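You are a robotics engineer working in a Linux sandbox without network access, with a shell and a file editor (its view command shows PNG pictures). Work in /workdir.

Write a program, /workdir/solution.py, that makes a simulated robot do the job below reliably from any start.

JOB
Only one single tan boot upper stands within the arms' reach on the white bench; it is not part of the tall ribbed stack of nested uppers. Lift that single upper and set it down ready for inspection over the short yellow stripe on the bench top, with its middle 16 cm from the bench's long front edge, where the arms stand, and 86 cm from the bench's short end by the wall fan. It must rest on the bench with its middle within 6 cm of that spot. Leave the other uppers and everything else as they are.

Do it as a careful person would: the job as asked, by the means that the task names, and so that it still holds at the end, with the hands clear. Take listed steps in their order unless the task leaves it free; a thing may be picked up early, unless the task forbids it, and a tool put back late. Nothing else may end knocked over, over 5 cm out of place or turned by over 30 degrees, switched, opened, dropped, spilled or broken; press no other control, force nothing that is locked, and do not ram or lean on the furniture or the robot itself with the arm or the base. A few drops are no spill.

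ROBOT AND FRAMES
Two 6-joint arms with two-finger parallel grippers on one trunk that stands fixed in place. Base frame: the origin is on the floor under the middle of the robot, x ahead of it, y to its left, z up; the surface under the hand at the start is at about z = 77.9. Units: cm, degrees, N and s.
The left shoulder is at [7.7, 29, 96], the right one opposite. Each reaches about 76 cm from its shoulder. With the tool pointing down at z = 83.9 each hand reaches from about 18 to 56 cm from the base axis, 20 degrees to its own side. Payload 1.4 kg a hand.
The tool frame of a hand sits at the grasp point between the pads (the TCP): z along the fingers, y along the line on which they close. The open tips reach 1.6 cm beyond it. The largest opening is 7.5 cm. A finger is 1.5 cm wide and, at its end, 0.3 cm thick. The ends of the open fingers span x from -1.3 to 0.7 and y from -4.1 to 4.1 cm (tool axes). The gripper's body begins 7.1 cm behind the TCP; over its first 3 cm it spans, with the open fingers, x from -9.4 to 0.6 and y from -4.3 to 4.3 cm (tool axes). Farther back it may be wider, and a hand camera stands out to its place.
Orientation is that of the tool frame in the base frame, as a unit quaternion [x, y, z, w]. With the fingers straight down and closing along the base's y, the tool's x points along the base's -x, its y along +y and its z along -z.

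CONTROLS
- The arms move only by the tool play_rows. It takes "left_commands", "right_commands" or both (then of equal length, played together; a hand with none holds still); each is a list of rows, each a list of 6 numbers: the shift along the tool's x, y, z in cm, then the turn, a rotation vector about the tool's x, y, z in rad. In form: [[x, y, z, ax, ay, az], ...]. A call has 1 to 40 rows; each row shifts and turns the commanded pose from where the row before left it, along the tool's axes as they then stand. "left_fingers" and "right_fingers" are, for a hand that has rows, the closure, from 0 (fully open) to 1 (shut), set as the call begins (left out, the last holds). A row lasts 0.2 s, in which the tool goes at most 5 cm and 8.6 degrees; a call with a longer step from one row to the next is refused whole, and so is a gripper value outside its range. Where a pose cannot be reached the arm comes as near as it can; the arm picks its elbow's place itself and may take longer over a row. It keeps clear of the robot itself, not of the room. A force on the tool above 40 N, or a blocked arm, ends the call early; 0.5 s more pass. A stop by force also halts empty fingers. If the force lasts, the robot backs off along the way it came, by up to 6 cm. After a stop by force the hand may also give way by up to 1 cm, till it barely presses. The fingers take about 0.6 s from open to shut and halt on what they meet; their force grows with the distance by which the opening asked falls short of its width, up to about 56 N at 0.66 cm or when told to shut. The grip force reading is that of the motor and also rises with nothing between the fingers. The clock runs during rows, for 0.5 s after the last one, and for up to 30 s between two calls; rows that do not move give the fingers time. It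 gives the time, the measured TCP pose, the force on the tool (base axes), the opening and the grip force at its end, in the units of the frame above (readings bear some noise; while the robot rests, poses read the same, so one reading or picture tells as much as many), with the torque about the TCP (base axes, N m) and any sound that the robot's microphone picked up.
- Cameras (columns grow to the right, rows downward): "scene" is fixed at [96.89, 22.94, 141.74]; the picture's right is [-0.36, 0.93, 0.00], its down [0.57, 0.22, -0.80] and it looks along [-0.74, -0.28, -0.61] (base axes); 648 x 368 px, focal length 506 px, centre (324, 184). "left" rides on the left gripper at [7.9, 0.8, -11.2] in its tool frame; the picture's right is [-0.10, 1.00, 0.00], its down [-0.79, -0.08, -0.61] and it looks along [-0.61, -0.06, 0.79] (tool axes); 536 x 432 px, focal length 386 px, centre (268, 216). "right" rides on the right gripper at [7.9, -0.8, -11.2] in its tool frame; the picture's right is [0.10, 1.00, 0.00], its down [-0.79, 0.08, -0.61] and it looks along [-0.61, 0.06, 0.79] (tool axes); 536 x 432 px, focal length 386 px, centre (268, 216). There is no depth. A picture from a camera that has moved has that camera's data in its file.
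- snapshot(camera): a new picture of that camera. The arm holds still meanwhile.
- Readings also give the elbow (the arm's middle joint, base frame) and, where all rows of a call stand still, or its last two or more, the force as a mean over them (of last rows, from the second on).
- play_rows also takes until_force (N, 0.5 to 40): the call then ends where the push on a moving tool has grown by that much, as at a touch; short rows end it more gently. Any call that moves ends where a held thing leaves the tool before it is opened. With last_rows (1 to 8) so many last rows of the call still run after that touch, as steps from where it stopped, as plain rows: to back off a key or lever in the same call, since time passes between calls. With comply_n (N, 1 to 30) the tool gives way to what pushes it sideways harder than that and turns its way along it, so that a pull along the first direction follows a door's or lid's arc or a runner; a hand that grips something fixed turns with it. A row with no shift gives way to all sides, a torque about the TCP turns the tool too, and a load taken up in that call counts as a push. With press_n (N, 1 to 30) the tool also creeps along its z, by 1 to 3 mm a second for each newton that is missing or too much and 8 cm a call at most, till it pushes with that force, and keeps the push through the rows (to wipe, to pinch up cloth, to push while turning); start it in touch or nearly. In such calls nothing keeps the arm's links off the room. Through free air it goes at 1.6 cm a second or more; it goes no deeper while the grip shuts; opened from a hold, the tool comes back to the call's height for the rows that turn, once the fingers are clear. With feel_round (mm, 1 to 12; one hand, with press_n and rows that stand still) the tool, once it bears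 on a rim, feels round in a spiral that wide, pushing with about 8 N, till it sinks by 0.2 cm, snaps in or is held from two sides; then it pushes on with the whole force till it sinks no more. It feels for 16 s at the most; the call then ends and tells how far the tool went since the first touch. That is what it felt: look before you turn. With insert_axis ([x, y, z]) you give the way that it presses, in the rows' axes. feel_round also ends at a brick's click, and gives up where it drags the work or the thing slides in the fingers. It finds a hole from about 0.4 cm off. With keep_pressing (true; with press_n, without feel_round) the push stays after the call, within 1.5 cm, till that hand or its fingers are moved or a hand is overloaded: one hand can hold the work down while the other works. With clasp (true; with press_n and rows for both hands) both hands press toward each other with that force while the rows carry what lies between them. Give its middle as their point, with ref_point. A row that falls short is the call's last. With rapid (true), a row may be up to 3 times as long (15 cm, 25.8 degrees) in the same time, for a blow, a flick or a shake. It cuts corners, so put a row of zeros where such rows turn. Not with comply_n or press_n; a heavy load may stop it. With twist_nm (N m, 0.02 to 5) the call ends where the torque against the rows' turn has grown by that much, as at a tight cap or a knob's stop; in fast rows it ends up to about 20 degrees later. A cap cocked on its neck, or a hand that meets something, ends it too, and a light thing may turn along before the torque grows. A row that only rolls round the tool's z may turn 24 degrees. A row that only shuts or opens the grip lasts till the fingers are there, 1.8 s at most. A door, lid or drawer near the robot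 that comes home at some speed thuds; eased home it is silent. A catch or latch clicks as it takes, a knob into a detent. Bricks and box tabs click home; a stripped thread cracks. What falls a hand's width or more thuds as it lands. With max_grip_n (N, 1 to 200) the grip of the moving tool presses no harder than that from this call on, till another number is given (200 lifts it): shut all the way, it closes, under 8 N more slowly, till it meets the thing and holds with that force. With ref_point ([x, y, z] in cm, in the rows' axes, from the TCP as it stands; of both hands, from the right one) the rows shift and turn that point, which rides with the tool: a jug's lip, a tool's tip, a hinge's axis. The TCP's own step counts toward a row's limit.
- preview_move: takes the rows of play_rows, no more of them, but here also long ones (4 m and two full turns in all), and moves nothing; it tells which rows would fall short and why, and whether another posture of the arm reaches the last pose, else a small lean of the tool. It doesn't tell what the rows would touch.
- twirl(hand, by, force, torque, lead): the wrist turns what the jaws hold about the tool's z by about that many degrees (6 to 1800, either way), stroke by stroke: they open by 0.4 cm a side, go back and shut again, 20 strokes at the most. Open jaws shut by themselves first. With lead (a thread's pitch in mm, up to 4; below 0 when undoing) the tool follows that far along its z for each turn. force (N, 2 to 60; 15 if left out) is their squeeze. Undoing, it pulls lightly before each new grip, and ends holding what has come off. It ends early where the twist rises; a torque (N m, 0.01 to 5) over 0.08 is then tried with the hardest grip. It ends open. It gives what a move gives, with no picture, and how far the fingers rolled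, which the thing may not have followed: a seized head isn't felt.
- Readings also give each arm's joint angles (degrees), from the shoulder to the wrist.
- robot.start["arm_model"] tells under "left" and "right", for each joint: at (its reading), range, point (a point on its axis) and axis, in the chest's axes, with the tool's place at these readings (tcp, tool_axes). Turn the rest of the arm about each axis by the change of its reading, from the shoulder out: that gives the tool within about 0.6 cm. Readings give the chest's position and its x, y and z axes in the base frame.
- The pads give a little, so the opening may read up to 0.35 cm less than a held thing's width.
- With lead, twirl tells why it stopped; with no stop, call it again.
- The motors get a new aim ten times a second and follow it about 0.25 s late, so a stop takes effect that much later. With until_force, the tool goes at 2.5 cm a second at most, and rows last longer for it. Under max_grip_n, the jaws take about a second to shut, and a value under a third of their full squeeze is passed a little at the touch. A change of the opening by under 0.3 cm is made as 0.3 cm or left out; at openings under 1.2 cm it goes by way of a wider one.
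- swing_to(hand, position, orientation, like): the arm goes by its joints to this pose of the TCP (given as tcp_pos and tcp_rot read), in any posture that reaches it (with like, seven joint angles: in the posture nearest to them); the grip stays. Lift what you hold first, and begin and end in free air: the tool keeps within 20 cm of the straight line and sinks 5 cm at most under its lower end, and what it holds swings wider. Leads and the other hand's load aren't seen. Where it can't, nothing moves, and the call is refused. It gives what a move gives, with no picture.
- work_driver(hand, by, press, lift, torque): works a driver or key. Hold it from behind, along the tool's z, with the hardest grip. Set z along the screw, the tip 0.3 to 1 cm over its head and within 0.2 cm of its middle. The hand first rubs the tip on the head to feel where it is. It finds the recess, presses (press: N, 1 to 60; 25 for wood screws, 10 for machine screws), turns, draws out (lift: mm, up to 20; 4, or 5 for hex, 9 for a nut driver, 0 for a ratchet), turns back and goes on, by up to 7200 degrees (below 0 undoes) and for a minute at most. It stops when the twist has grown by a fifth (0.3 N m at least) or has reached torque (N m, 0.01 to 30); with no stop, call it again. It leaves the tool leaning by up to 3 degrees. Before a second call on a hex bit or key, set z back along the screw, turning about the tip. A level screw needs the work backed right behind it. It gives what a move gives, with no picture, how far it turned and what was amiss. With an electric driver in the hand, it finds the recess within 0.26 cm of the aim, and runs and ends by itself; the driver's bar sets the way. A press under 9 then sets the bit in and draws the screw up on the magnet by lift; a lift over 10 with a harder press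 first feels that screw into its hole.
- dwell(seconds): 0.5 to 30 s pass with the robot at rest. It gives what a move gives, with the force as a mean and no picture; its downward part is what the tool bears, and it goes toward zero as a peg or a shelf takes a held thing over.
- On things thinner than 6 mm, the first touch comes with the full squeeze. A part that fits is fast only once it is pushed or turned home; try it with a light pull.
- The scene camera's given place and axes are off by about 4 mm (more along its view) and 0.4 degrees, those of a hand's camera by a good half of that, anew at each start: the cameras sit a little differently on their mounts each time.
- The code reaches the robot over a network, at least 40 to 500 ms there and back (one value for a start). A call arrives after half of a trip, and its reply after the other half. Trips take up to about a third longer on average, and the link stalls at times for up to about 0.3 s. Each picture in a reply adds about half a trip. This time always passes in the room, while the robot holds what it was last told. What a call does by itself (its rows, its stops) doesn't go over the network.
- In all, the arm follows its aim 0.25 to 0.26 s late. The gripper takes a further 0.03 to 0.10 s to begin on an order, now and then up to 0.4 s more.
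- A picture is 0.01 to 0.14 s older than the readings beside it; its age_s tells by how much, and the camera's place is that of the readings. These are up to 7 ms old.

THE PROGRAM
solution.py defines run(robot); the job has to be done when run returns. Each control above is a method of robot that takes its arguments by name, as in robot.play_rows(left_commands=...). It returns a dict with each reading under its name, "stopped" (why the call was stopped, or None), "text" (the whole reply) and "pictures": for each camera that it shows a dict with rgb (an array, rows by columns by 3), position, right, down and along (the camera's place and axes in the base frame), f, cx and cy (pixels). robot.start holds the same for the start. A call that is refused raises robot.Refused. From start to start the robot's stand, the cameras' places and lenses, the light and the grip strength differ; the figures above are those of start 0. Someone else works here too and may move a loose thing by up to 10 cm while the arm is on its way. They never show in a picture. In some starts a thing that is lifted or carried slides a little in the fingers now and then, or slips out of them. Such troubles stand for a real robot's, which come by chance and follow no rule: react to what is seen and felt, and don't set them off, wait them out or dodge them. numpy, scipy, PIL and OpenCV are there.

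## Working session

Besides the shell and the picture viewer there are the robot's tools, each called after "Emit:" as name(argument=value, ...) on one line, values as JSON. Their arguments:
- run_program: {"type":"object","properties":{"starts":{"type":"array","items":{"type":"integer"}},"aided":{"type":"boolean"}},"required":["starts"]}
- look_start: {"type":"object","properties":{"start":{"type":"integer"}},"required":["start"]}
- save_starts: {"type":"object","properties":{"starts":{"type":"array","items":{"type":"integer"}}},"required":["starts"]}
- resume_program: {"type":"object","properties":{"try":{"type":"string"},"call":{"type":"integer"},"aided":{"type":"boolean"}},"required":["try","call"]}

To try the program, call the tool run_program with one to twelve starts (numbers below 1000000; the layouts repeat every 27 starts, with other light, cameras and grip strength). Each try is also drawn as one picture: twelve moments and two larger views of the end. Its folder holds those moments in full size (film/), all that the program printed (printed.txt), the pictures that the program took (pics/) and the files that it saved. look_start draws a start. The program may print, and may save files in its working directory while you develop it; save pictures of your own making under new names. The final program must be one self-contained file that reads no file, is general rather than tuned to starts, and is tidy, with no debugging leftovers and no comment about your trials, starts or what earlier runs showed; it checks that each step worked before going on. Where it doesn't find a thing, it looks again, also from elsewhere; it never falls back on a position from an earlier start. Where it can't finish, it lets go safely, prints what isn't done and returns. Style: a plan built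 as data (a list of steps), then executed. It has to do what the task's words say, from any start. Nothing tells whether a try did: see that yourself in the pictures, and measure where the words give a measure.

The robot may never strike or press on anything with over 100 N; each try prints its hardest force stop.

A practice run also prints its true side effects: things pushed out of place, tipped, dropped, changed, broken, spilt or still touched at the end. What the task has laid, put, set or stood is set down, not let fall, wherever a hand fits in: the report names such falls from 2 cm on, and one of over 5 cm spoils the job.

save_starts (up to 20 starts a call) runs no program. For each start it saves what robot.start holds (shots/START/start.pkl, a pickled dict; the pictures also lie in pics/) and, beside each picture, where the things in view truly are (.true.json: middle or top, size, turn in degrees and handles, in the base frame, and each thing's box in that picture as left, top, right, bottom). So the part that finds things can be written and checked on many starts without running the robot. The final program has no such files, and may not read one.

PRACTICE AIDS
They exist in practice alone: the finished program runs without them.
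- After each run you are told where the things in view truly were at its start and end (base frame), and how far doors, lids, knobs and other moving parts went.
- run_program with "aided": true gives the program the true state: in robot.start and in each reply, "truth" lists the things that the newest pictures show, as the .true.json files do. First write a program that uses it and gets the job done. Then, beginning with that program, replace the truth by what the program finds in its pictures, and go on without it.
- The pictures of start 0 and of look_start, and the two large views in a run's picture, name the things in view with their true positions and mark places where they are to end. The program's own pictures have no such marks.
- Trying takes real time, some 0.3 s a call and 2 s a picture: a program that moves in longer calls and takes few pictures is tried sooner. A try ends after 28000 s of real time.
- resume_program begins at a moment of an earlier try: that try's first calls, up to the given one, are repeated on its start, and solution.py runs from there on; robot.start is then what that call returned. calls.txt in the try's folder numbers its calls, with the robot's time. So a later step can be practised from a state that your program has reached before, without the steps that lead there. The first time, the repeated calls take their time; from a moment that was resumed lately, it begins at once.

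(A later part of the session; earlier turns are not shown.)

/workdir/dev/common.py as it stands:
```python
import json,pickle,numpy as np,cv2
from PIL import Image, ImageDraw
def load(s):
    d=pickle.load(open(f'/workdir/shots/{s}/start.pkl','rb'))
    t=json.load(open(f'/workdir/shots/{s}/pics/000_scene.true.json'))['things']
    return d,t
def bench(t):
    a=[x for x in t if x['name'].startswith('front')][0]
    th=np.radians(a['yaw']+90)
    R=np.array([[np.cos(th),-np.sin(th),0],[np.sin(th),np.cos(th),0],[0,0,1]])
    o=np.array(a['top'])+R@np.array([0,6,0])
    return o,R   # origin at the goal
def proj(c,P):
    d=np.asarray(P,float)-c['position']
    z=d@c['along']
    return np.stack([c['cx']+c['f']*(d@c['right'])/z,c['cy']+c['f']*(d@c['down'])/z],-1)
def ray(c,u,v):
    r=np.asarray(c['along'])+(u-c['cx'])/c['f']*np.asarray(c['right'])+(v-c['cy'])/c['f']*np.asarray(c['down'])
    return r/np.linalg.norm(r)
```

Emit:
run_program(starts=[1,2,3,6,8,9,11,13,16,20,22,23], aided=true)

```text
start 1: the program ran to its end; ended at 30 s after 29 calls; force stops 0; side effects: none; picture: runs/006_start1/film.png
truly, at the start (base frame, cm): single boot upper from the front edge middle [37.5, 17.5, 85.3]; front bench area top [39.2, -11.2, 78.7], turned -89.0 degrees; leather offcut middle [38.5, -42.9, 78.7], turned -99.0 degrees; tie cord middle [60.3, -20.0, 78.0]
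truly, at the end (base frame, cm): single boot upper from the front edge middle [39.9, -4.2, 85.3]; front bench area top [39.2, -11.2, 78.7], turned -89.0 degrees; leather offcut middle [33.3, -44.9, 78.7], turned -99.0 degrees; leather offcut middle [38.5, -42.9, 78.7], turned -99.0 degrees; tie cord middle [60.3, -20.0, 78.0]
truly, parts that move: earbud case lid turns from 0 (shut) to 105 (open) degrees: -0 at the start, -0 to -0 on the way, -0 at the end
end [0.8 1.  0. ]

start 2: the program ran to its end; ended at 41 s after 29 calls; force stops 0; side effects: none; picture: runs/006_start2/film.png
truly, at the start (base frame, cm): single boot upper from the front edge middle [37.9, 23.1, 83.9]; front bench area top [39.1, -5.6, 77.2], turned -90.0 degrees; leather offcut middle [32.7, -39.2, 77.3], turned -100.0 degrees; tie cord middle [60.1, -14.8, 76.5]
truly, at the end (base frame, cm): single boot upper from the front edge middle [39.1, 0.5, 83.9]; front bench area top [39.1, -5.6, 77.2], turned -90.0 degrees; leather offcut middle [32.7, -39.2, 77.3], turned -100.0 degrees; leather offcut middle [37.9, -37.3, 77.3], turned -100.0 degrees; tie cord middle [60.1, -14.8, 76.5]
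truly, parts that move: earbud case lid turns from 0 (shut) to 105 (open) degrees: -0 at the start, -0 to -0 on the way, -0 at the end
end [0.  0.1 0. ]

start 3: the program ran to its end; ended at 29 s after 29 calls; force stops 0; side effects: none; picture: runs/006_start3/film.png
truly, at the start (base frame, cm): single boot upper from the front edge middle [44.7, 23.2, 85.4]; front bench area top [44.1, -5.5, 78.8], turned -94.0 degrees; leather offcut middle [40.7, -37.0, 78.9], turned -104.0 degrees; tie cord middle [64.4, -16.0, 78.1]
truly, at the end (base frame, cm): single boot upper from the front edge middle [45.1, -0.6, 85.4]; front bench area top [44.1, -5.5, 78.8], turned -94.0 degrees; leather offcut middle [35.5, -38.6, 78.9], turned -104.0 degrees; leather offcut middle [40.7, -37.0, 78.9], turned -104.0 degrees; tie cord middle [64.4, -16.0, 78.1]
truly, parts that move: earbud case lid turns from 0 (shut) to 105 (open) degrees: -0 at the start, -0 to -0 on the way, -0 at the end
end [ 0.6 -1.1  0. ]

start 6: the program ran to its end; ended at 31 s after 29 calls; force stops 0; side effects: none; picture: runs/006_start6/film.png
truly, at the start (base frame, cm): single boot upper from the front edge middle [41.6, 30.2, 85.0]; front bench area top [46.0, 1.9, 78.4], turned -84.0 degrees; leather offcut middle [43.2, -32.3, 78.5], turned -94.0 degrees; leather offcut middle [48.1, -29.8, 78.5], turned -94.0 degrees
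truly, at the end (base frame, cm): single boot upper from the front edge middle [45.3, 8.1, 85.0]; leather offcut middle [43.2, -32.3, 78.5], turned -94.0 degrees; leather offcut middle [48.1, -29.8, 78.5], turned -94.0 degrees; tie cord middle [67.8, -5.0, 77.7]
truly, parts that move: earbud case lid turns from 0 (shut) to 105 (open) degrees: -0 at the start, -0 to -0 on the way, -0 at the end
end [-0.1  0.2  0. ]

start 8: the program ran to its end; ended at 28 s after 29 calls; force stops 0; side effects: none; picture: runs/006_start8/film.png
truly, at the start (base frame, cm): single boot upper from the front edge middle [35.7, 27.5, 85.1]; front bench area top [39.6, -1.0, 78.5], turned -85.0 degrees; leather offcut middle [36.2, -35.0, 78.6], turned -95.0 degrees; leather offcut middle [41.1, -32.7, 78.6], turned -95.0 degrees; tie cord middle [61.2, -8.3, 77.8]
truly, at the end (base frame, cm): single boot upper from the front edge middle [39.3, 6.0, 85.1]; front bench area top [39.6, -1.0, 78.5], turned -85.0 degrees; leather offcut middle [36.2, -35.0, 78.6], turned -95.0 degrees; leather offcut middle [41.1, -32.7, 78.6], turned -95.0 degrees
truly, parts that move: earbud case lid turns from 0 (shut) to 105 (open) degrees: -0 at the start, -0 to -0 on the way, -0 at the end
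end [0.2 1.  0. ]

start 9: the program ran to its end; ended at 36 s after 29 calls; force stops 0; side effects: none; picture: runs/006_start9/film.png
truly, at the start (base frame, cm): single boot upper from the front edge middle [44.7, 20.6, 84.9]; front bench area top [43.1, -8.1, 78.3], turned -95.0 degrees; leather offcut middle [38.7, -39.5, 78.3], turned -105.0 degrees; tie cord middle [63.0, -19.3, 77.6]
truly, at the end (base frame, cm): single boot upper from the front edge middle [44.5, -2.3, 84.9]; front bench area top [43.1, -8.1, 78.3], turned -95.0 degrees; leather offcut middle [33.4, -40.9, 78.3], turned -105.0 degrees; leather offcut middle [38.7, -39.5, 78.3], turned -105.0 degrees; tie cord middle [63.0, -19.3, 77.6]
truly, parts that move: earbud case lid turns from 0 (shut) to 105 (open) degrees: -0 at the start, -0 to -0 on the way, -0 at the end
end [ 0.9 -0.2  0. ]

start 11: the program ran to its end; ended at 30 s after 29 calls; force stops 0; side effects: none; picture: runs/006_start11/film.png
truly, at the start (base frame, cm): single boot upper from the front edge middle [41.6, 16.2, 84.7]; front bench area top [39.5, -12.4, 78.1], turned -96.0 degrees; leather offcut middle [34.5, -43.8, 78.2], turned -106.0 degrees; leather offcut middle [29.2, -45.1, 78.2], turned -106.0 degrees; tie cord middle [59.2, -24.0, 77.4]
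truly, at the end (base frame, cm): single boot upper from the front edge middle [40.3, -7.2, 84.7]; front bench area top [39.5, -12.4, 78.1], turned -96.0 degrees; leather offcut middle [29.2, -45.1, 78.2], turned -106.0 degrees; leather offcut middle [34.5, -43.8, 78.2], turned -106.0 degrees; tie cord middle [59.2, -24.0, 77.4]
truly, parts that move: earbud case lid turns from 0 (shut) to 105 (open) degrees: -0 at the start, -0 to -0 on the way, -0 at the end
end [ 0.2 -0.8  0. ]

start 13: the program ran to its end; ended at 41 s after 29 calls; force stops 0; side effects: none; picture: runs/006_start13/film.png
truly, at the start (base frame, cm): single boot upper from the front edge middle [41.6, 15.6, 85.6]; front bench area top [40.3, -13.0, 78.9], turned -95.0 degrees; leather offcut middle [36.2, -44.5, 79.0], turned -105.0 degrees; leather offcut middle [30.9, -45.9, 79.0], turned -105.0 degrees; tie cord middle [60.3, -24.1, 78.3]
truly, at the end (base frame, cm): single boot upper from the front edge middle [41.3, -6.9, 85.6]; front bench area top [40.3, -13.0, 78.9], turned -95.0 degrees; leather offcut middle [30.9, -45.9, 79.0], turned -105.0 degrees; leather offcut middle [36.2, -44.5, 79.0], turned -105.0 degrees; tie cord middle [60.3, -24.1, 78.3]
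truly, parts that move: earbud case lid turns from 0 (shut) to 105 (open) degrees: -0 at the start, -0 to -0 on the way, -0 at the end
end [0.5 0.1 0. ]

start 16: the program ran to its end; ended at 30 s after 29 calls; force stops 0; side effects: none; picture: runs/006_start16/film.png
truly, at the start (base frame, cm): single boot upper from the front edge middle [42.3, 15.1, 85.5]; front bench area top [41.8, -13.6, 78.8], turned -93.0 degrees; leather offcut middle [38.6, -45.1, 78.9], turned -103.0 degrees; leather offcut middle [33.3, -46.7, 78.9], turned -103.0 degrees; tie cord middle [62.2, -24.0, 78.2]
truly, at the end (base frame, cm): single boot upper from the front edge middle [42.5, -7.7, 85.5]; front bench area top [41.8, -13.6, 78.8], turned -93.0 degrees; leather offcut middle [33.3, -46.7, 78.9], turned -103.0 degrees; leather offcut middle [38.6, -45.1, 78.9], turned -103.0 degrees; tie cord middle [62.2, -24.0, 78.2]
truly, parts that move: earbud case lid turns from 0 (shut) to 105 (open) degrees: -0 at the start, -0 to -0 on the way, -0 at the end
end [ 0.4 -0.1  0. ]

start 20: the program ran to its end; ended at 43 s after 29 calls; force stops 0; side effects: none; picture: runs/006_start20/film.png
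truly, at the start (base frame, cm): single boot upper from the front edge middle [41.9, 17.2, 85.0]; front bench area top [40.5, -11.4, 78.4], turned -95.0 degrees; leather offcut middle [36.2, -42.9, 78.5], turned -105.0 degrees; leather offcut middle [30.9, -44.3, 78.5], turned -105.0 degrees; tie cord middle [60.5, -22.5, 77.7]
truly, at the end (base frame, cm): single boot upper from the front edge middle [42.2, -4.6, 85.0]; front bench area top [40.5, -11.4, 78.4], turned -95.0 degrees; leather offcut middle [30.9, -44.3, 78.5], turned -105.0 degrees; leather offcut middle [36.2, -42.9, 78.5], turned -105.0 degrees; tie cord middle [60.5, -22.5, 77.7]
truly, parts that move: earbud case lid turns from 0 (shut) to 105 (open) degrees: -0 at the start, -0 to -0 on the way, -0 at the end
end [1.2 0.8 0. ]

start 22: the program ran to its end; ended at 33 s after 29 calls; force stops 0; side effects: none; picture: runs/006_start22/film.png
truly, at the start (base frame, cm): single boot upper from the front edge middle [35.3, 24.4, 84.1]; front bench area top [39.4, -4.0, 77.5], turned -84.0 degrees; leather offcut middle [41.3, -35.7, 77.6], turned -94.0 degrees; tie cord middle [61.1, -11.1, 76.8]
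truly, at the end (base frame, cm): single boot upper from the front edge middle [39.0, 3.5, 84.1]; front bench area top [39.4, -4.0, 77.5], turned -84.0 degrees; leather offcut middle [36.3, -38.1, 77.6], turned -94.0 degrees; leather offcut middle [41.3, -35.7, 77.6], turned -94.0 degrees
truly, parts that move: earbud case lid turns from 0 (shut) to 105 (open) degrees: -0 at the start, -0 to -0 on the way, -0 at the end
end [0.2 1.5 0. ]

start 23: the program ran to its end; ended at 33 s after 29 calls; force stops 0; side effects: none; picture: runs/006_start23/film.png
truly, at the start (base frame, cm): single boot upper from the front edge middle [40.2, 22.8, 85.6]; front bench area top [41.0, -5.9, 78.9], turned -91.0 degrees; leather offcut middle [39.2, -37.6, 79.0], turned -101.0 degrees; tie cord middle [61.8, -15.4, 78.3]
truly, at the end (base frame, cm): single boot upper from the front edge middle [41.0, -0.5, 85.6]; front bench area top [41.0, -5.9, 78.9], turned -91.0 degrees; leather offcut middle [34.0, -39.4, 79.0], turned -101.0 degrees; leather offcut middle [39.2, -37.6, 79.0], turned -101.0 degrees; tie cord middle [61.8, -15.4, 78.3]
truly, parts that move: earbud case lid turns from 0 (shut) to 105 (open) degrees: -0 at the start, -0 to -0 on the way, -0 at the end
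end [-0.1 -0.6  0. ]
```

```bash
cd /workdir/runs; ls; cat *_start16/notes.txt
```

```text
002_start1
004_start0
005_start0
006_start1
006_start11
006_start13
006_start16
006_start2
006_start20
006_start22
006_start23
006_start3
006_start6
006_start8
006_start9
park 1.6 [0. 0. 0.] [-0.3  0.2 -0.6] 7.52 0.1 None [42.3, 15.1, 85.5] 79.0 []
up 2.8 [ 0.2 -0.1 -0.3] [-0.2 -9.4 -0.1] 7.52 0.1 None [42.3, 15.1, 85.5] 79.0 []
survey 4.7 [-0.1  0.  -0.2] [-22.4  -9.4   0.5] 7.52 0.0 None [42.3, 15.1, 85.5] 79.0 []
hover 6.6 [-0.1  0.1  0.3] [ -3.2 -25.4  -0.5] 7.52 0.1 None [42.3, 15.1, 85.5] 79.0 []
down 8.8 [ 0.  -0.1  0.5] [ -2.7 -25.9  -0.2] 7.52 0.0 None [42.3, 15.1, 85.5] 79.0 []
close 14.0 [ 0.3 -0.2  0.4] [ -2.6 -26.3  -0.6] 0.76 19.1 None [42.7, 15.0, 85.8] 78.9 []
lift 15.8 [-0.5  0.2 -1.1] [ -3.2 -23.3   0.8] 0.72 16.7 None [41.4, 15.4, 88.8] 80.2 []
carry 19.9 [-0.4  0.1 -0.1] [ -3.4 -24.3   0. ] 0.72 16.9 None [41.6, -7.5, 89.5] 81.3 []
lower 22.4 [ 0.5 -0.2  1.4] [ -2.5 -26.7  -1.1] 0.72 16.3 None [42.7, -7.9, 86.2] 79.0 []
open 24.4 [ 0.2 -0.1  0.6] [ -2.8 -25.9  -0.3] 7.52 0.0 None [42.5, -7.7, 85.5] 79.0 []
away 26.4 [ 0. -0. -1.] [ -3.5 -24.2   0.6] 7.52 0.1 None [42.5, -7.7, 85.5] 79.0 []
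check 29.1 [ 0.1 -0.1 -0.8] [-46.4  -9.4   0.4] 7.52 0.0 None [42.5, -7.7, 85.5] 79.0 []
```

```bash
cd /workdir/runs; for t in close lift lower; do grep -h "^$t" 006_*/notes.txt; done; python3 - <<'E'
import pickle,glob,numpy as np
from PIL import Image
rows=[]
for s in [2,6,16,22]:
    L=pickle.load(open(f'006_start{s}/log.pkl','rb'))
    ims=[r['pictures']['left']['rgb'] for t,r in L if t in('snap survey','snap hover','snap down','snap lift','snap check') and 'left' in r['pictures']]
    rows.append(np.hstack(ims))
im=Image.fromarray(np.vstack(rows));im.resize((int(im.size[0]*.65),int(im.size[1]*.65)),Image.LANCZOS).save('../dev/m.png')
E
```

```text
close 14.9 [ 0.2 -0.2  0.2] [  1.4 -25.8  -0.7] 1.12 11.3 None [37.7, 17.9, 85.5] 78.8 []
close 14.8 [ 0.1 -0.1  0.4] [ -6.3 -25.8   0.1] 0.85 16.6 None [42.0, 15.9, 85.1] 78.2 []
close 19.4 [ 0.2 -0.2  0.3] [ -4.8 -25.9  -0.2] 0.92 14.1 None [41.9, 15.3, 85.9] 79.0 []
close 14.0 [ 0.3 -0.2  0.4] [ -2.6 -26.3  -0.6] 0.76 19.1 None [42.7, 15.0, 85.8] 78.9 []
close 19.1 [ 0.2 -0.1  0.2] [  0.5 -25.5  -0.2] 1.03 13.8 None [38.1, 23.3, 84.1] 77.3 []
close 19.9 [ 0.1 -0.3  0.2] [ -4.5 -25.8  -0.5] 1.08 12.0 None [42.1, 17.2, 85.4] 78.5 []
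close 16.2 [ 0.3 -0.   0.3] [  6.2 -25.8  -0.4] 1.08 12.1 None [35.5, 24.5, 84.4] 77.6 []
close 15.7 [0.1 0.1 0.2] [ -0.3 -25.7  -0. ] 0.8 17.3 None [40.4, 22.8, 85.9] 79.0 []
close 14.2 [ 0.1 -0.   0.1] [ -3.4 -25.4   0.1] 0.82 18.6 None [45.0, 22.8, 85.6] 78.9 []
close 15.1 [0.2 0.  0.2] [  6.9 -25.7  -0.3] 1.02 12.2 None [41.8, 30.1, 85.4] 78.5 []
close 14.1 [ 0.2 -0.1  0.2] [  5.5 -25.6   0. ] 0.68 19.5 None [36.0, 27.4, 85.4] 78.6 []
close 16.9 [ 0.3 -0.1  0.4] [ -5.2 -26.   -0.1] 0.77 19.6 None [45.1, 20.6, 85.2] 78.4 []
lift 16.6 [-0.4  0.2 -0.9] [  1.  -23.3   1. ] 0.56 18.0 None [36.6, 18.1, 88.9] 80.4 []
lift 16.6 [-0.5  0.2 -1. ] [ -6.6 -23.3   0.9] 0.49 24.2 None [40.7, 16.0, 88.2] 79.3 []
lift 21.9 [-0.5  0.1 -1. ] [ -5.2 -23.    0.5] 0.57 17.5 None [40.7, 15.4, 89.1] 80.4 []
lift 15.8 [-0.5  0.2 -1.1] [ -3.2 -23.3   0.8] 0.72 16.7 None [41.4, 15.4, 88.8] 80.2 []
lift 21.7 [-0.5  0.2 -0.8] [  0.4 -23.1   0.5] 0.73 17.7 None [36.9, 23.5, 87.6] 78.7 []
lift 22.4 [-0.5  0.1 -1.1] [ -5.  -23.1   0.4] 0.54 21.3 None [41.0, 17.4, 88.6] 79.9 []
lift 18.0 [-0.5  0.1 -0.8] [  5.7 -23.4   0.7] 0.57 17.8 None [34.3, 24.5, 87.9] 79.4 []
lift 17.7 [-0.5  0.3 -0.9] [ -0.6 -23.1   0.7] 0.42 22.9 None [39.2, 22.6, 89.2] 80.6 []
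lift 15.9 [-0.5  0.1 -1.2] [ -3.6 -22.9   0.3] 0.42 22.9 None [43.6, 22.4, 88.8] 80.1 []
lift 16.9 [-0.6 -0.  -1. ] [  6.5 -23.1   0.1] 0.53 18.7 None [40.6, 29.8, 88.7] 80.1 []
lift 15.8 [-0.6  0.  -0.7] [  5.3 -23.4   0.5] 0.63 16.3 None [34.8, 27.3, 89.0] 80.4 []
lift 19.0 [-0.5  0.1 -1. ] [ -5.3 -23.1   0.4] 0.7 17.4 None [43.7, 20.8, 88.3] 79.7 []
lower 23.1 [ 0.2 -0.2  1.4] [  1.5 -25.6  -1.4] 0.56 18.1 None [39.6, -4.4, 86.2] 78.9 []
lower 23.1 [ 0.6 -0.5  1. ] [ -5.6 -26.3  -1. ] 0.49 23.7 None [40.7, -7.9, 85.3] 78.2 []
lower 30.8 [ 0.5 -0.2  1.4] [ -4.1 -26.4  -1.3] 0.57 17.1 None [41.5, -7.5, 86.3] 79.0 []
lower 22.4 [ 0.5 -0.2  1.4] [ -2.5 -26.7  -1.1] 0.72 16.3 None [42.7, -7.9, 86.2] 79.0 []
lower 30.7 [ 0.1 -0.3  1.2] [  0.8 -25.1  -1.5] 0.73 17.6 None [39.1, 0.2, 84.7] 77.3 []
lower 31.6 [ 0.4 -0.2  1.3] [ -4.4 -25.9  -1.2] 0.54 21.4 None [41.9, -4.8, 85.9] 78.5 []
lower 25.0 [ 0.2 -0.4  1.2] [  6.2 -25.1  -1.3] 0.57 18.3 None [39.3, 2.9, 85.1] 77.7 []
lower 25.1 [ 0.4 -0.4  1.1] [ -0.  -26.3  -0.9] 0.42 22.6 None [41.2, -1.3, 86.3] 79.2 []
lower 22.5 [ 0.3 -0.2  1.1] [ -3.2 -26.1  -0.6] 0.42 23.8 None [44.1, -1.6, 86.2] 78.9 []
lower 23.7 [ 0.2 -0.2  1.2] [  6.8 -25.9  -1.4] 0.53 19.0 None [45.5, 7.7, 85.9] 78.6 []
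lower 22.0 [ 0.4 -0.4  1.3] [  5.8 -25.8  -1.3] 0.63 16.3 None [39.6, 5.3, 86.0] 78.6 []
lower 26.6 [ 0.7 -0.4  1.2] [ -4.8 -26.7  -1.1] 0.7 17.9 None [44.4, -2.3, 85.6] 78.4 []
```

View /workdir/dev/m.png

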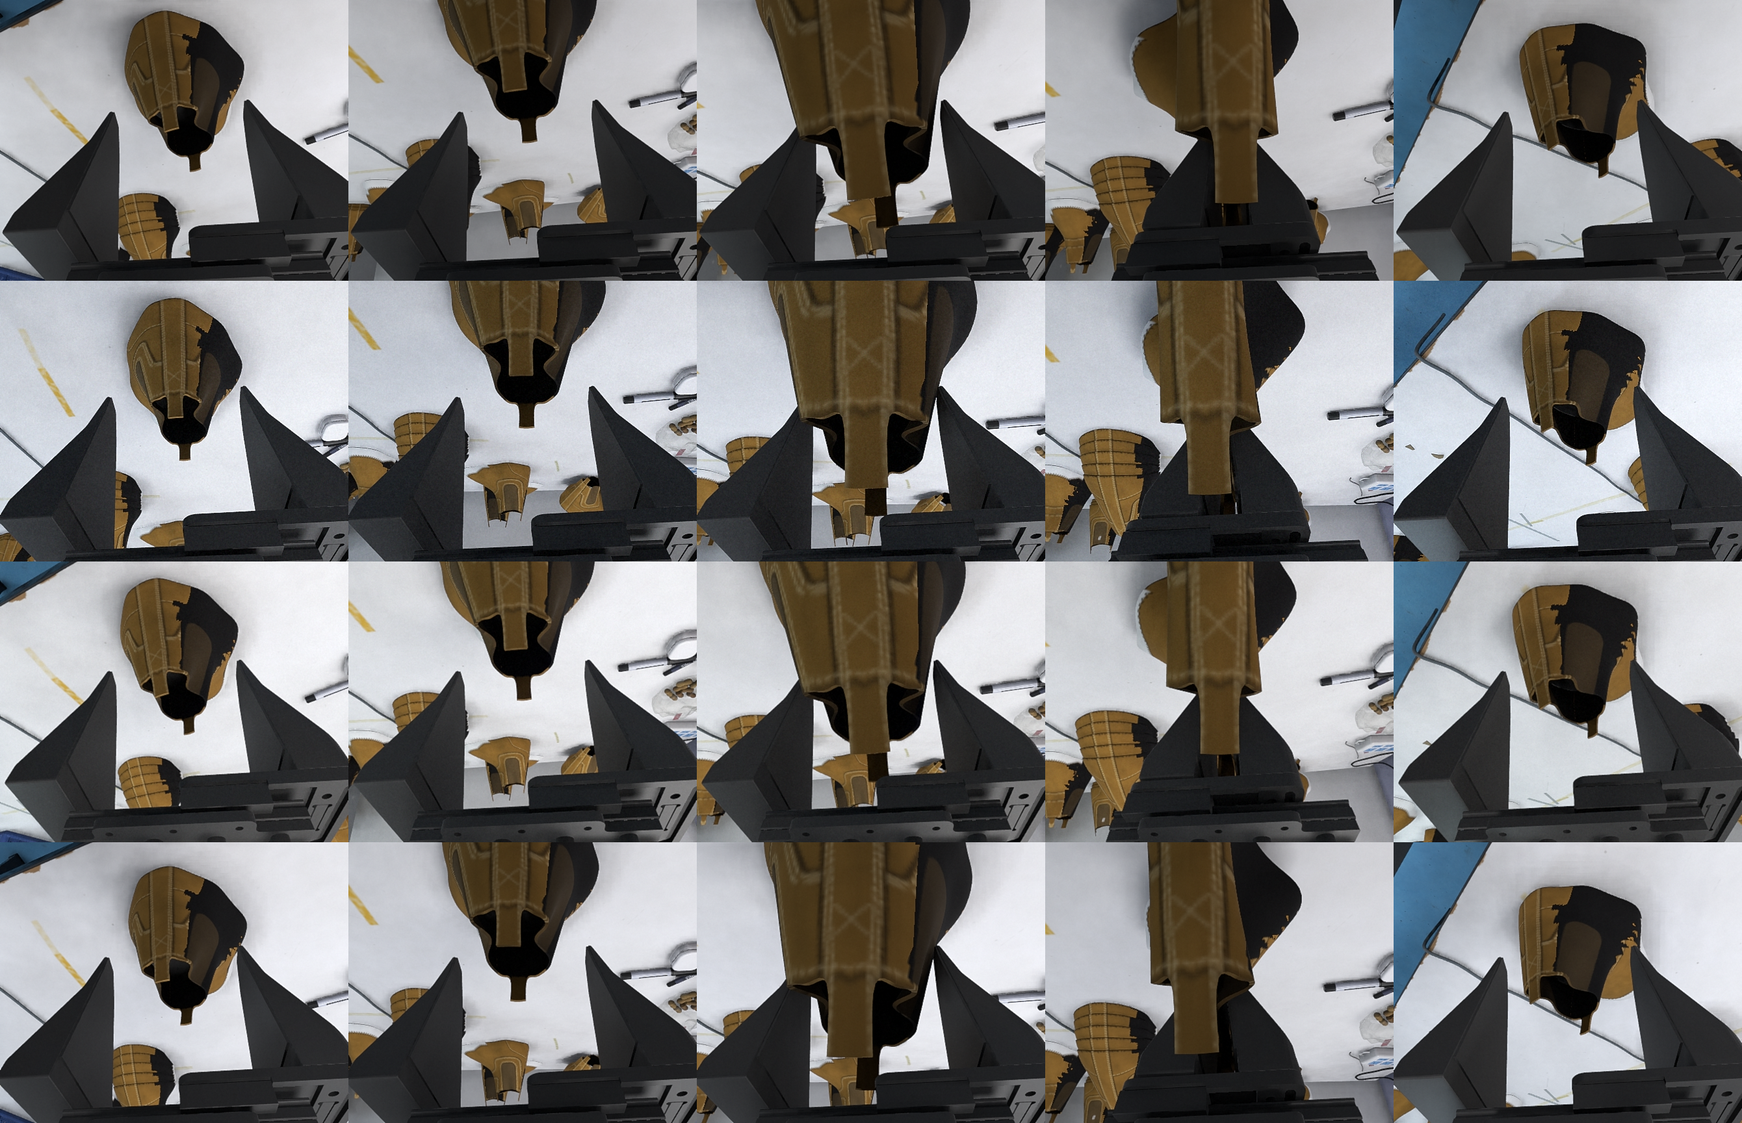

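```bash
cd /workdir/dev && cat > seg.py <<'E'
from common import *
import glob
def balanced(rgb):
    img=cv2.GaussianBlur(rgb.astype(np.float32),(0,0),0.8)
    low=img.min(2)
    return img/np.median(img[low>=0.8*np.percentile(low,97)],axis=0)
def classes(rgb):
    r,g,b=cv2.split(balanced(rgb))
    tan=(b<0.62*r)&(g>0.5*r)&(g<0.9*r)&(r>0.1)&(g<0.64)
    dark=(r<0.42)&(b<1.3*r+0.04)&~tan
    yellow=(r>0.7)&(g>0.62)&(g<1.02*r)&((r+g)/2-b>0.06)
    return tan,dark,yellow
if __name__=='__main__':
    ims=[]
    for s,c in [(6,'scene'),(15,'scene'),(23,'scene'),(18,'scene'),(14,'scene'),(7,'scene'),(6,'left'),(11,'left'),(4,'left')]:
        rgb=load(s)[0]['pictures'][c]['rgb'];t,d,y=classes(rgb)
        o=rgb.copy();o[t]=(255,0,0);o[d]=(0,90,0);o[y]=(255,0,255)
        ims.append(cv2.resize(o,(540,330)))
    Image.fromarray(np.vstack([np.hstack(ims[i:i+3]) for i in (0,3,6)])).save('m.png')
E
python3 seg.py; python3 - <<'E'
import sys;sys.path.insert(0,'/workdir/dev')
from seg import *
acc={}
for side in('left','right'):
    A=[]
    for s in range(40):
        c=load(s)[0]['pictures'][side]
        A.append(classes(c['rgb'])[1])
        if c['f']!=386: print(s,side,c['f'])
    acc[side]=np.mean(A,0)
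Image.fromarray((np.hstack([acc['left'],acc['right'][:,::-1]])*255).astype('uint8')).save('/workdir/dev/m2.png')
from scipy.spatial.transform import Rotation as Ro
for s in range(0,40,4):
    d=load(s)[0];c=d['pictures']['left'];R=Ro.from_quat(d['left_tcp_rot']).inv()
    print(np.round(R.apply(c['position']-d['left_tcp_pos']),2),np.round(R.apply(c['along']),3),c['rgb'].shape)
E
```

```text
[  7.94   0.82 -11.2 ] [-0.609 -0.06   0.791] (432, 536, 3)
[  7.98   0.83 -11.2 ] [-0.609 -0.058  0.791] (432, 536, 3)
[  7.92   0.83 -11.19] [-0.607 -0.06   0.792] (432, 536, 3)
[  7.93   0.81 -11.21] [-0.611 -0.06   0.79 ] (432, 536, 3)
[  8.05   0.8  -11.11] [-0.609 -0.059  0.791] (432, 536, 3)
[  7.92   0.8  -11.22] [-0.61  -0.059  0.79 ] (432, 536, 3)
[  7.93   0.8  -11.19] [-0.608 -0.06   0.792] (432, 536, 3)
[  7.93   0.82 -11.2 ] [-0.609 -0.06   0.791] (432, 536, 3)
[  7.97   0.85 -11.22] [-0.61  -0.061  0.79 ] (432, 536, 3)
[  7.91   0.79 -11.21] [-0.608 -0.06   0.792] (432, 536, 3)
```

View /workdir/dev/m.png

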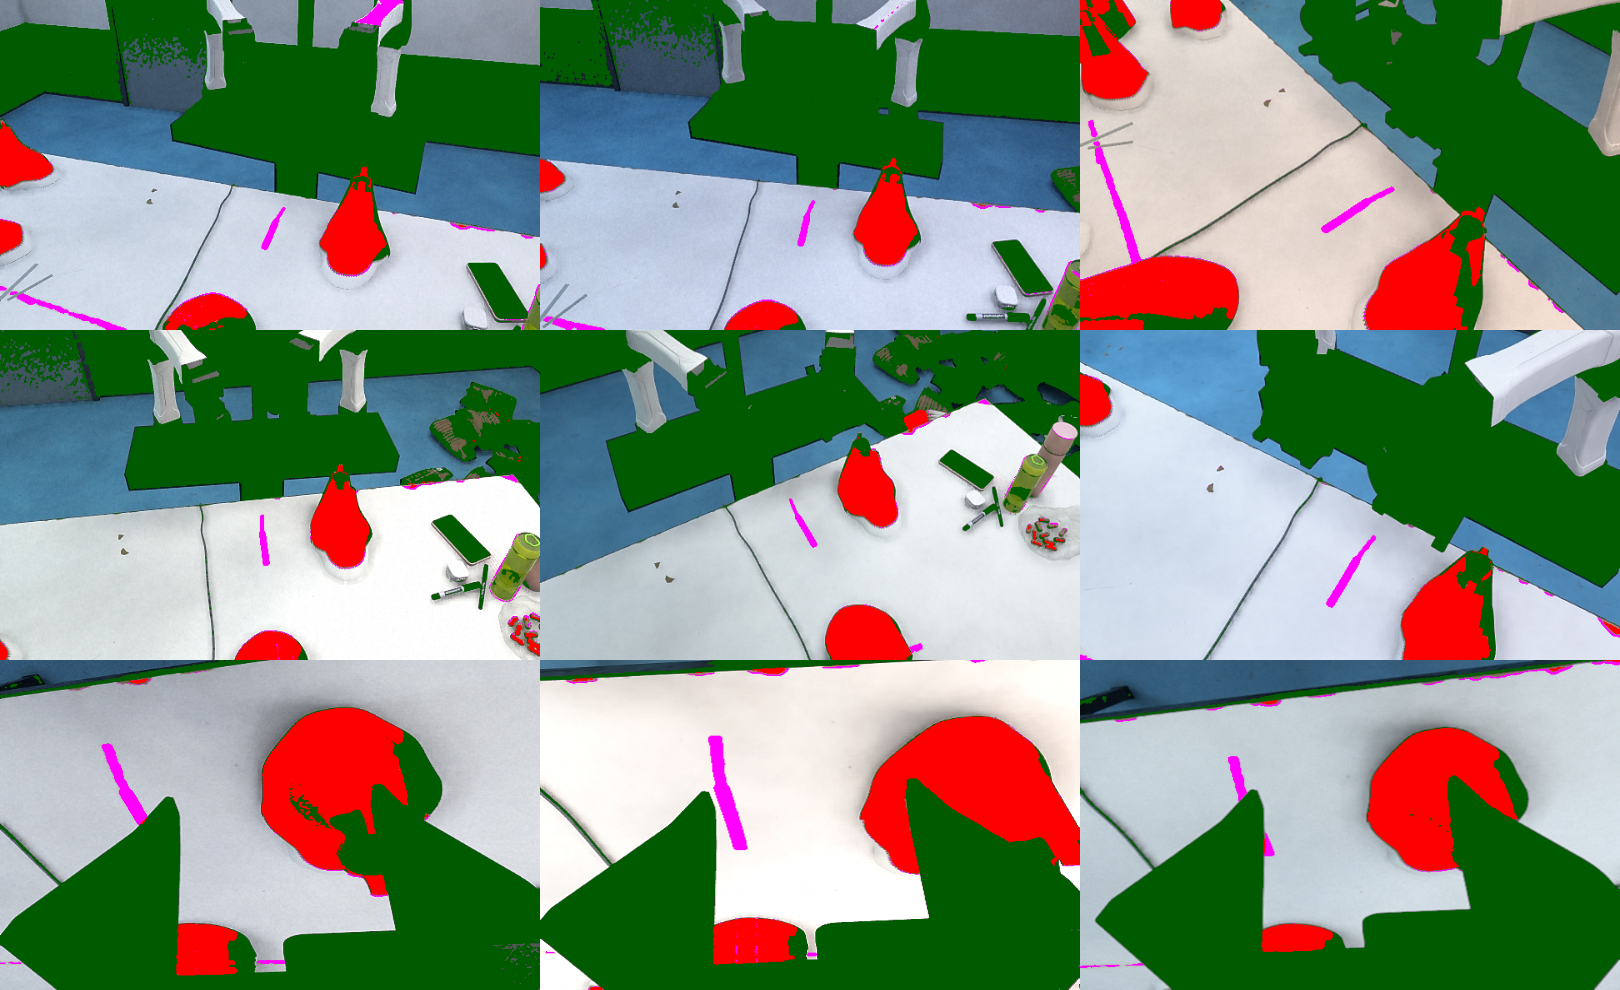

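View /workdir/dev/m2.png

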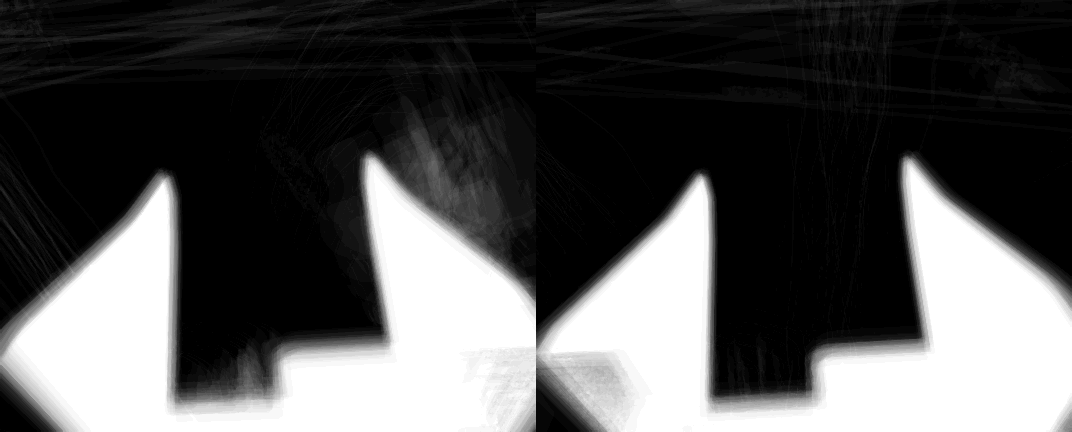

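```bash
cd /workdir/dev && cat > shape.py <<'E'
from seg import *
from scipy.spatial.transform import Rotation as Ro
from scipy.optimize import minimize
cv2.setNumThreads(1)
GRIP=np.array([(0,322),(120,213),(158,167),(176,167),(184,200),(182,380),(268,380),(268,335),(378,326),(358,185),(362,146),(380,146),(416,186),(536,282),(536,432),(0,432)])
# ellipses: x, y, z, half length, half width
E0=np.array([[-0.5,0.5,0,9.5,7.5],[7,-0.3,2.5,6,4],[-0.5,0.5,5,8,6],[-2,.5,10,5,3.7],[-2.3,.5,14.5,3.9,2.2],[2,0.5,0.5,5,8],
 [-6.1,.55,14.5,.1,.6],[-5.8,.5,17.5,.1,.6],[1.5,.5,14.5,.1,.6],[1.1,.4,17.5,.1,.6]])
PARTS=[(0,5,2),(1,2),(2,3),(3,4),(6,7),(8,9)]
T=np.linspace(0,2*np.pi,16,endpoint=False)
def rings(E): return np.stack([E[:,:1]+E[:,3:4]*np.cos(T),E[:,1:2]+E[:,4:5]*np.sin(T),E[:,2:3]+0*T],-1)
class V:
    def __init__(s,name,c,tcp,truth,tag):
        s.c=c;s.name=name;s.tag=tag
        t,d,y=classes(c['rgb']);e=np.where(t,1,np.where(d,0 if name=='scene' else 1,-1)).astype(np.float32)
        if name!='scene':
            g=cv2.fillPoly(np.zeros(t.shape,np.uint8),[GRIP],1)>0
            e[g&~t]=0
        s.e=e;s.tcp=np.array(tcp);s.true=np.array(truth);s.p=np.r_[truth,0,0]
        s.A=np.array([c['right'],c['down'],c['along']]).T
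    def xf(s,p):
        a=np.radians(p[3]);Rz=np.array([[np.cos(a),np.sin(a),0],[-np.sin(a),np.cos(a),0],[0,0,1]])
        Tl=cv2.Rodrigues(np.radians([p[4],p[5],0.]))[0]
        return Rz@Tl@s.A,((p[:3]-s.tcp)@Tl+s.tcp-s.c['position'])@s.A
    def mask(s,P,xf):
        q=P@xf[0]+xf[1];uv=q[...,:2]/np.maximum(q[...,2:],1)*s.c['f']+[s.c['cx']-.5,s.c['cy']-.5]
        m=np.zeros(s.e.shape,np.uint8);uv=(uv*16).astype(np.int32)
        for k in PARTS: cv2.fillConvexPoly(m,cv2.convexHull(uv[list(k)].reshape(-1,2)),1,8,4)
        return m
    def score(s,P,xf):
        m=s.mask(P,xf);return cv2.mean(s.e,m)[0]*cv2.countNonZero(m)
def tr(things,a,yaw=None):
    u=[x for x in things if x['name'].startswith('single boot upper from the front')][0]
    k=np.array(u['corners'])[:,:2]-u['centre'][:2];k=k[np.argmax(np.linalg.norm(k,axis=1))]
    return [*u['centre'][:2],a['top'][2],np.degrees(np.arctan2(k[1],k[0]))-4.2]
def views():
    vs=[]
    for s in list(range(0,40,3))+[2,5,7,10,14,22,23]:
        d,t=load(s);a=[x for x in t if x['name'].startswith('front')][0]
        vs.append(V('scene',d['pictures']['scene'],[0,0,0],tr(t,a),f'{s} scene'))
        if s in(0,2,7,10,12,21): vs.append(V('left',d['pictures']['left'],d['left_tcp_pos'],tr(t,a),f'{s} start'))
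    for f in sorted(glob.glob('/workdir/runs/006_*/log.pkl'))[::2]:
        L=pickle.load(open(f,'rb'));a=[x for x in L[0][1]['truth'] if x['name'].startswith('front')][0]
        for t,r in L:
            if t in('snap survey','snap hover','snap check') and 'left' in r['pictures']:
                vs.append(V('left',r['pictures']['left'],r['left_tcp_pos'],tr(r['truth'],a),f[19:-8]+t[4:]))
    return vs
if __name__=='__main__':
    vs=views();E=E0.copy();np.set_printoptions(precision=2,suppress=True,linewidth=150)
    for v in vs: v.n=v.mask(rings(E),v.xf(v.p)).sum()
    for it in range(8):
        P=rings(E)
        for v in vs:
            sg=np.array([.8,.8,.5,2,.001,.001]) if v.name=='scene' else np.array([.6,.8,.5,3,3,3])
            f=lambda x:-v.score(P,v.xf(np.r_[v.true,0,0]+x*sg))/v.n+0.002*(x@x)
            x0=(v.p-np.r_[v.true,0,0])/sg
            r=minimize(f,x0,method='Nelder-Mead',options=dict(initial_simplex=np.vstack([x0,x0+.7*np.eye(6)]),maxfev=300))
            v.p=np.r_[v.true,0,0]+r.x*sg;v.X=v.xf(v.p)
        def tot(E):
            P=rings(E);return np.mean([v.score(P,v.X)/v.n for v in vs])
        best=tot(E)
        for step in (.4,.15,.15):
            for i in range(len(E)):
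                for j in range(5):
                    if i>=6 and j==3 or (i in(6,8) and j==2): continue
                    for sgn in(1,-1):
                        F=E.copy();F[i,j]+=sgn*step*(1 if i<6 else .5)
                        if F[i,2]<0: continue
                        t=tot(F)
                        if t>best: best,E=t,F;break
        print(it,best,np.mean([v.p[:4]-v.true for v in vs if v.name=='scene'],0),np.mean([v.p-np.r_[v.true,0,0] for v in vs if v.name!='scene'],0),flush=True)
    print(E);np.save('E.npy',E)
    ims=[]
    for v in vs:
        if v.name!='scene': print(v.tag,v.p-np.r_[v.true,0,0])
    for v in [vs[i] for i in (0,1,2,17,18,19,-1,-2,-3,-4,-5,-6)]:
        o=v.c['rgb'].copy();cv2.drawContours(o,cv2.findContours(v.mask(rings(E),v.X),0,1)[0],-1,(0,255,0),1);ims.append(cv2.resize(o,(460,350)))
    Image.fromarray(np.vstack([np.hstack(ims[i:i+4]) for i in (0,4,8)])).save('m.png')
E
time python3 shape.py
```

```text
0 0.9858035288787417 [ 1.19 -0.6   0.06  0.61] [-0.31 -0.23  0.56  0.29  0.28  2.77]
1 1.0016843665653863 [ 1.08 -0.51  0.06  0.93] [-0.17 -0.16  0.41  1.42  0.46  2.48]
2 1.0046281042154448 [ 1.05 -0.5   0.08  1.12] [-0.1  -0.11  0.38  1.63  0.63  2.33]
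3 1.0055287619890017 [ 1.01 -0.48  0.05  1.19] [-0.07 -0.09  0.39  1.76  0.69  2.29]
4 1.0056560365539837 [ 1.01 -0.48  0.04  1.2 ] [-0.07 -0.09  0.39  1.79  0.69  2.29]
5 1.0057001519474875 [ 1.   -0.48  0.04  1.2 ] [-0.07 -0.09  0.39  1.79  0.7   2.28]
6 1.0057234385010605 [ 1.   -0.48  0.04  1.2 ] [-0.07 -0.09  0.39  1.79  0.7   2.28]
7 1.0057300130353057 [ 1.   -0.48  0.04  1.2 ] [-0.07 -0.09  0.39  1.79  0.7   2.28]
[[-0.35  0.5   0.3   9.65  7.75]
 [ 7.4  -0.25  1.65  5.7   5.1 ]
 [-0.75  0.5   5.25  8.4   6.  ]
 [-2.7   0.75 10.55  5.55  3.85]
 [-2.6   0.5  14.5   4.6   2.35]
 [ 1.95  0.75  0.6   5.3   8.7 ]
 [-6.93  0.88 14.5   0.1   1.12]
 [-6.43  0.9  17.77  0.1   0.53]
 [ 1.15  0.35 14.5   0.1   0.6 ]
 [ 0.9   0.33 16.8   0.1   0.52]]
0 start [ 0.19 -0.3   0.18  0.8   2.26  3.18]
12 start [ 0.37 -0.55  0.29 -0.17  0.34  4.02]
21 start [-0.7  -0.14  0.18  1.85  2.68  1.55]
2 start [-0.59  0.26  0.6   3.52  1.7   0.67]
7 start [-0.27  0.83  0.53  1.76 -0.91 -0.23]
10 start [ 0.4  -0.64  0.39  0.25  3.28  4.26]
tart1 survey [ 0.05 -0.86  0.55  2.59  1.23  3.29]
tart1 hover [-0.35 -0.85  1.04 -1.21  1.69  4.18]
tart1 check [-0.39 -1.02  0.65  2.55  2.88  3.57]
tart13 survey [0.   0.21 0.17 0.43 0.47 1.34]
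tart13 hover [ 0.18  0.13  0.53 -0.2  -0.16  1.79]
tart13 check [0.05 0.26 0.5  4.66 0.23 2.46]
tart2 survey [-0.39  1.24  0.31  4.76  2.88  2.08]
tart2 hover [-0.01  0.49  0.53  2.83  3.61  2.1 ]
tart2 check [0.23 0.9  0.43 8.21 1.68 1.25]
tart22 survey [ 0.4  -0.69  0.54  1.23 -1.48  4.68]
tart22 hover [ 0.11 -0.6   1.3  -0.82 -1.35  5.49]
tart22 check [-0.26 -1.38  0.31  2.06  1.44  6.18]
tart3 survey [-0.15  0.35 -0.09  1.77  0.65 -4.31]
tart3 hover [-0.55  0.29 -0.42 -0.38  0.89 -2.19]
tart3 check [ 0.17  1.08  0.04  3.72 -3.3  -3.02]
tart8 survey [ 0.06 -0.14  0.12  0.41 -1.49  3.31]
tart8 hover [ 0.01 -0.22  0.65 -1.33 -2.17  4.01]
tart8 check [-0.12 -0.84  0.16  3.64 -0.33  5.03]
real	0m32.675s
user	0m32.641s
sys	0m0.200s
```

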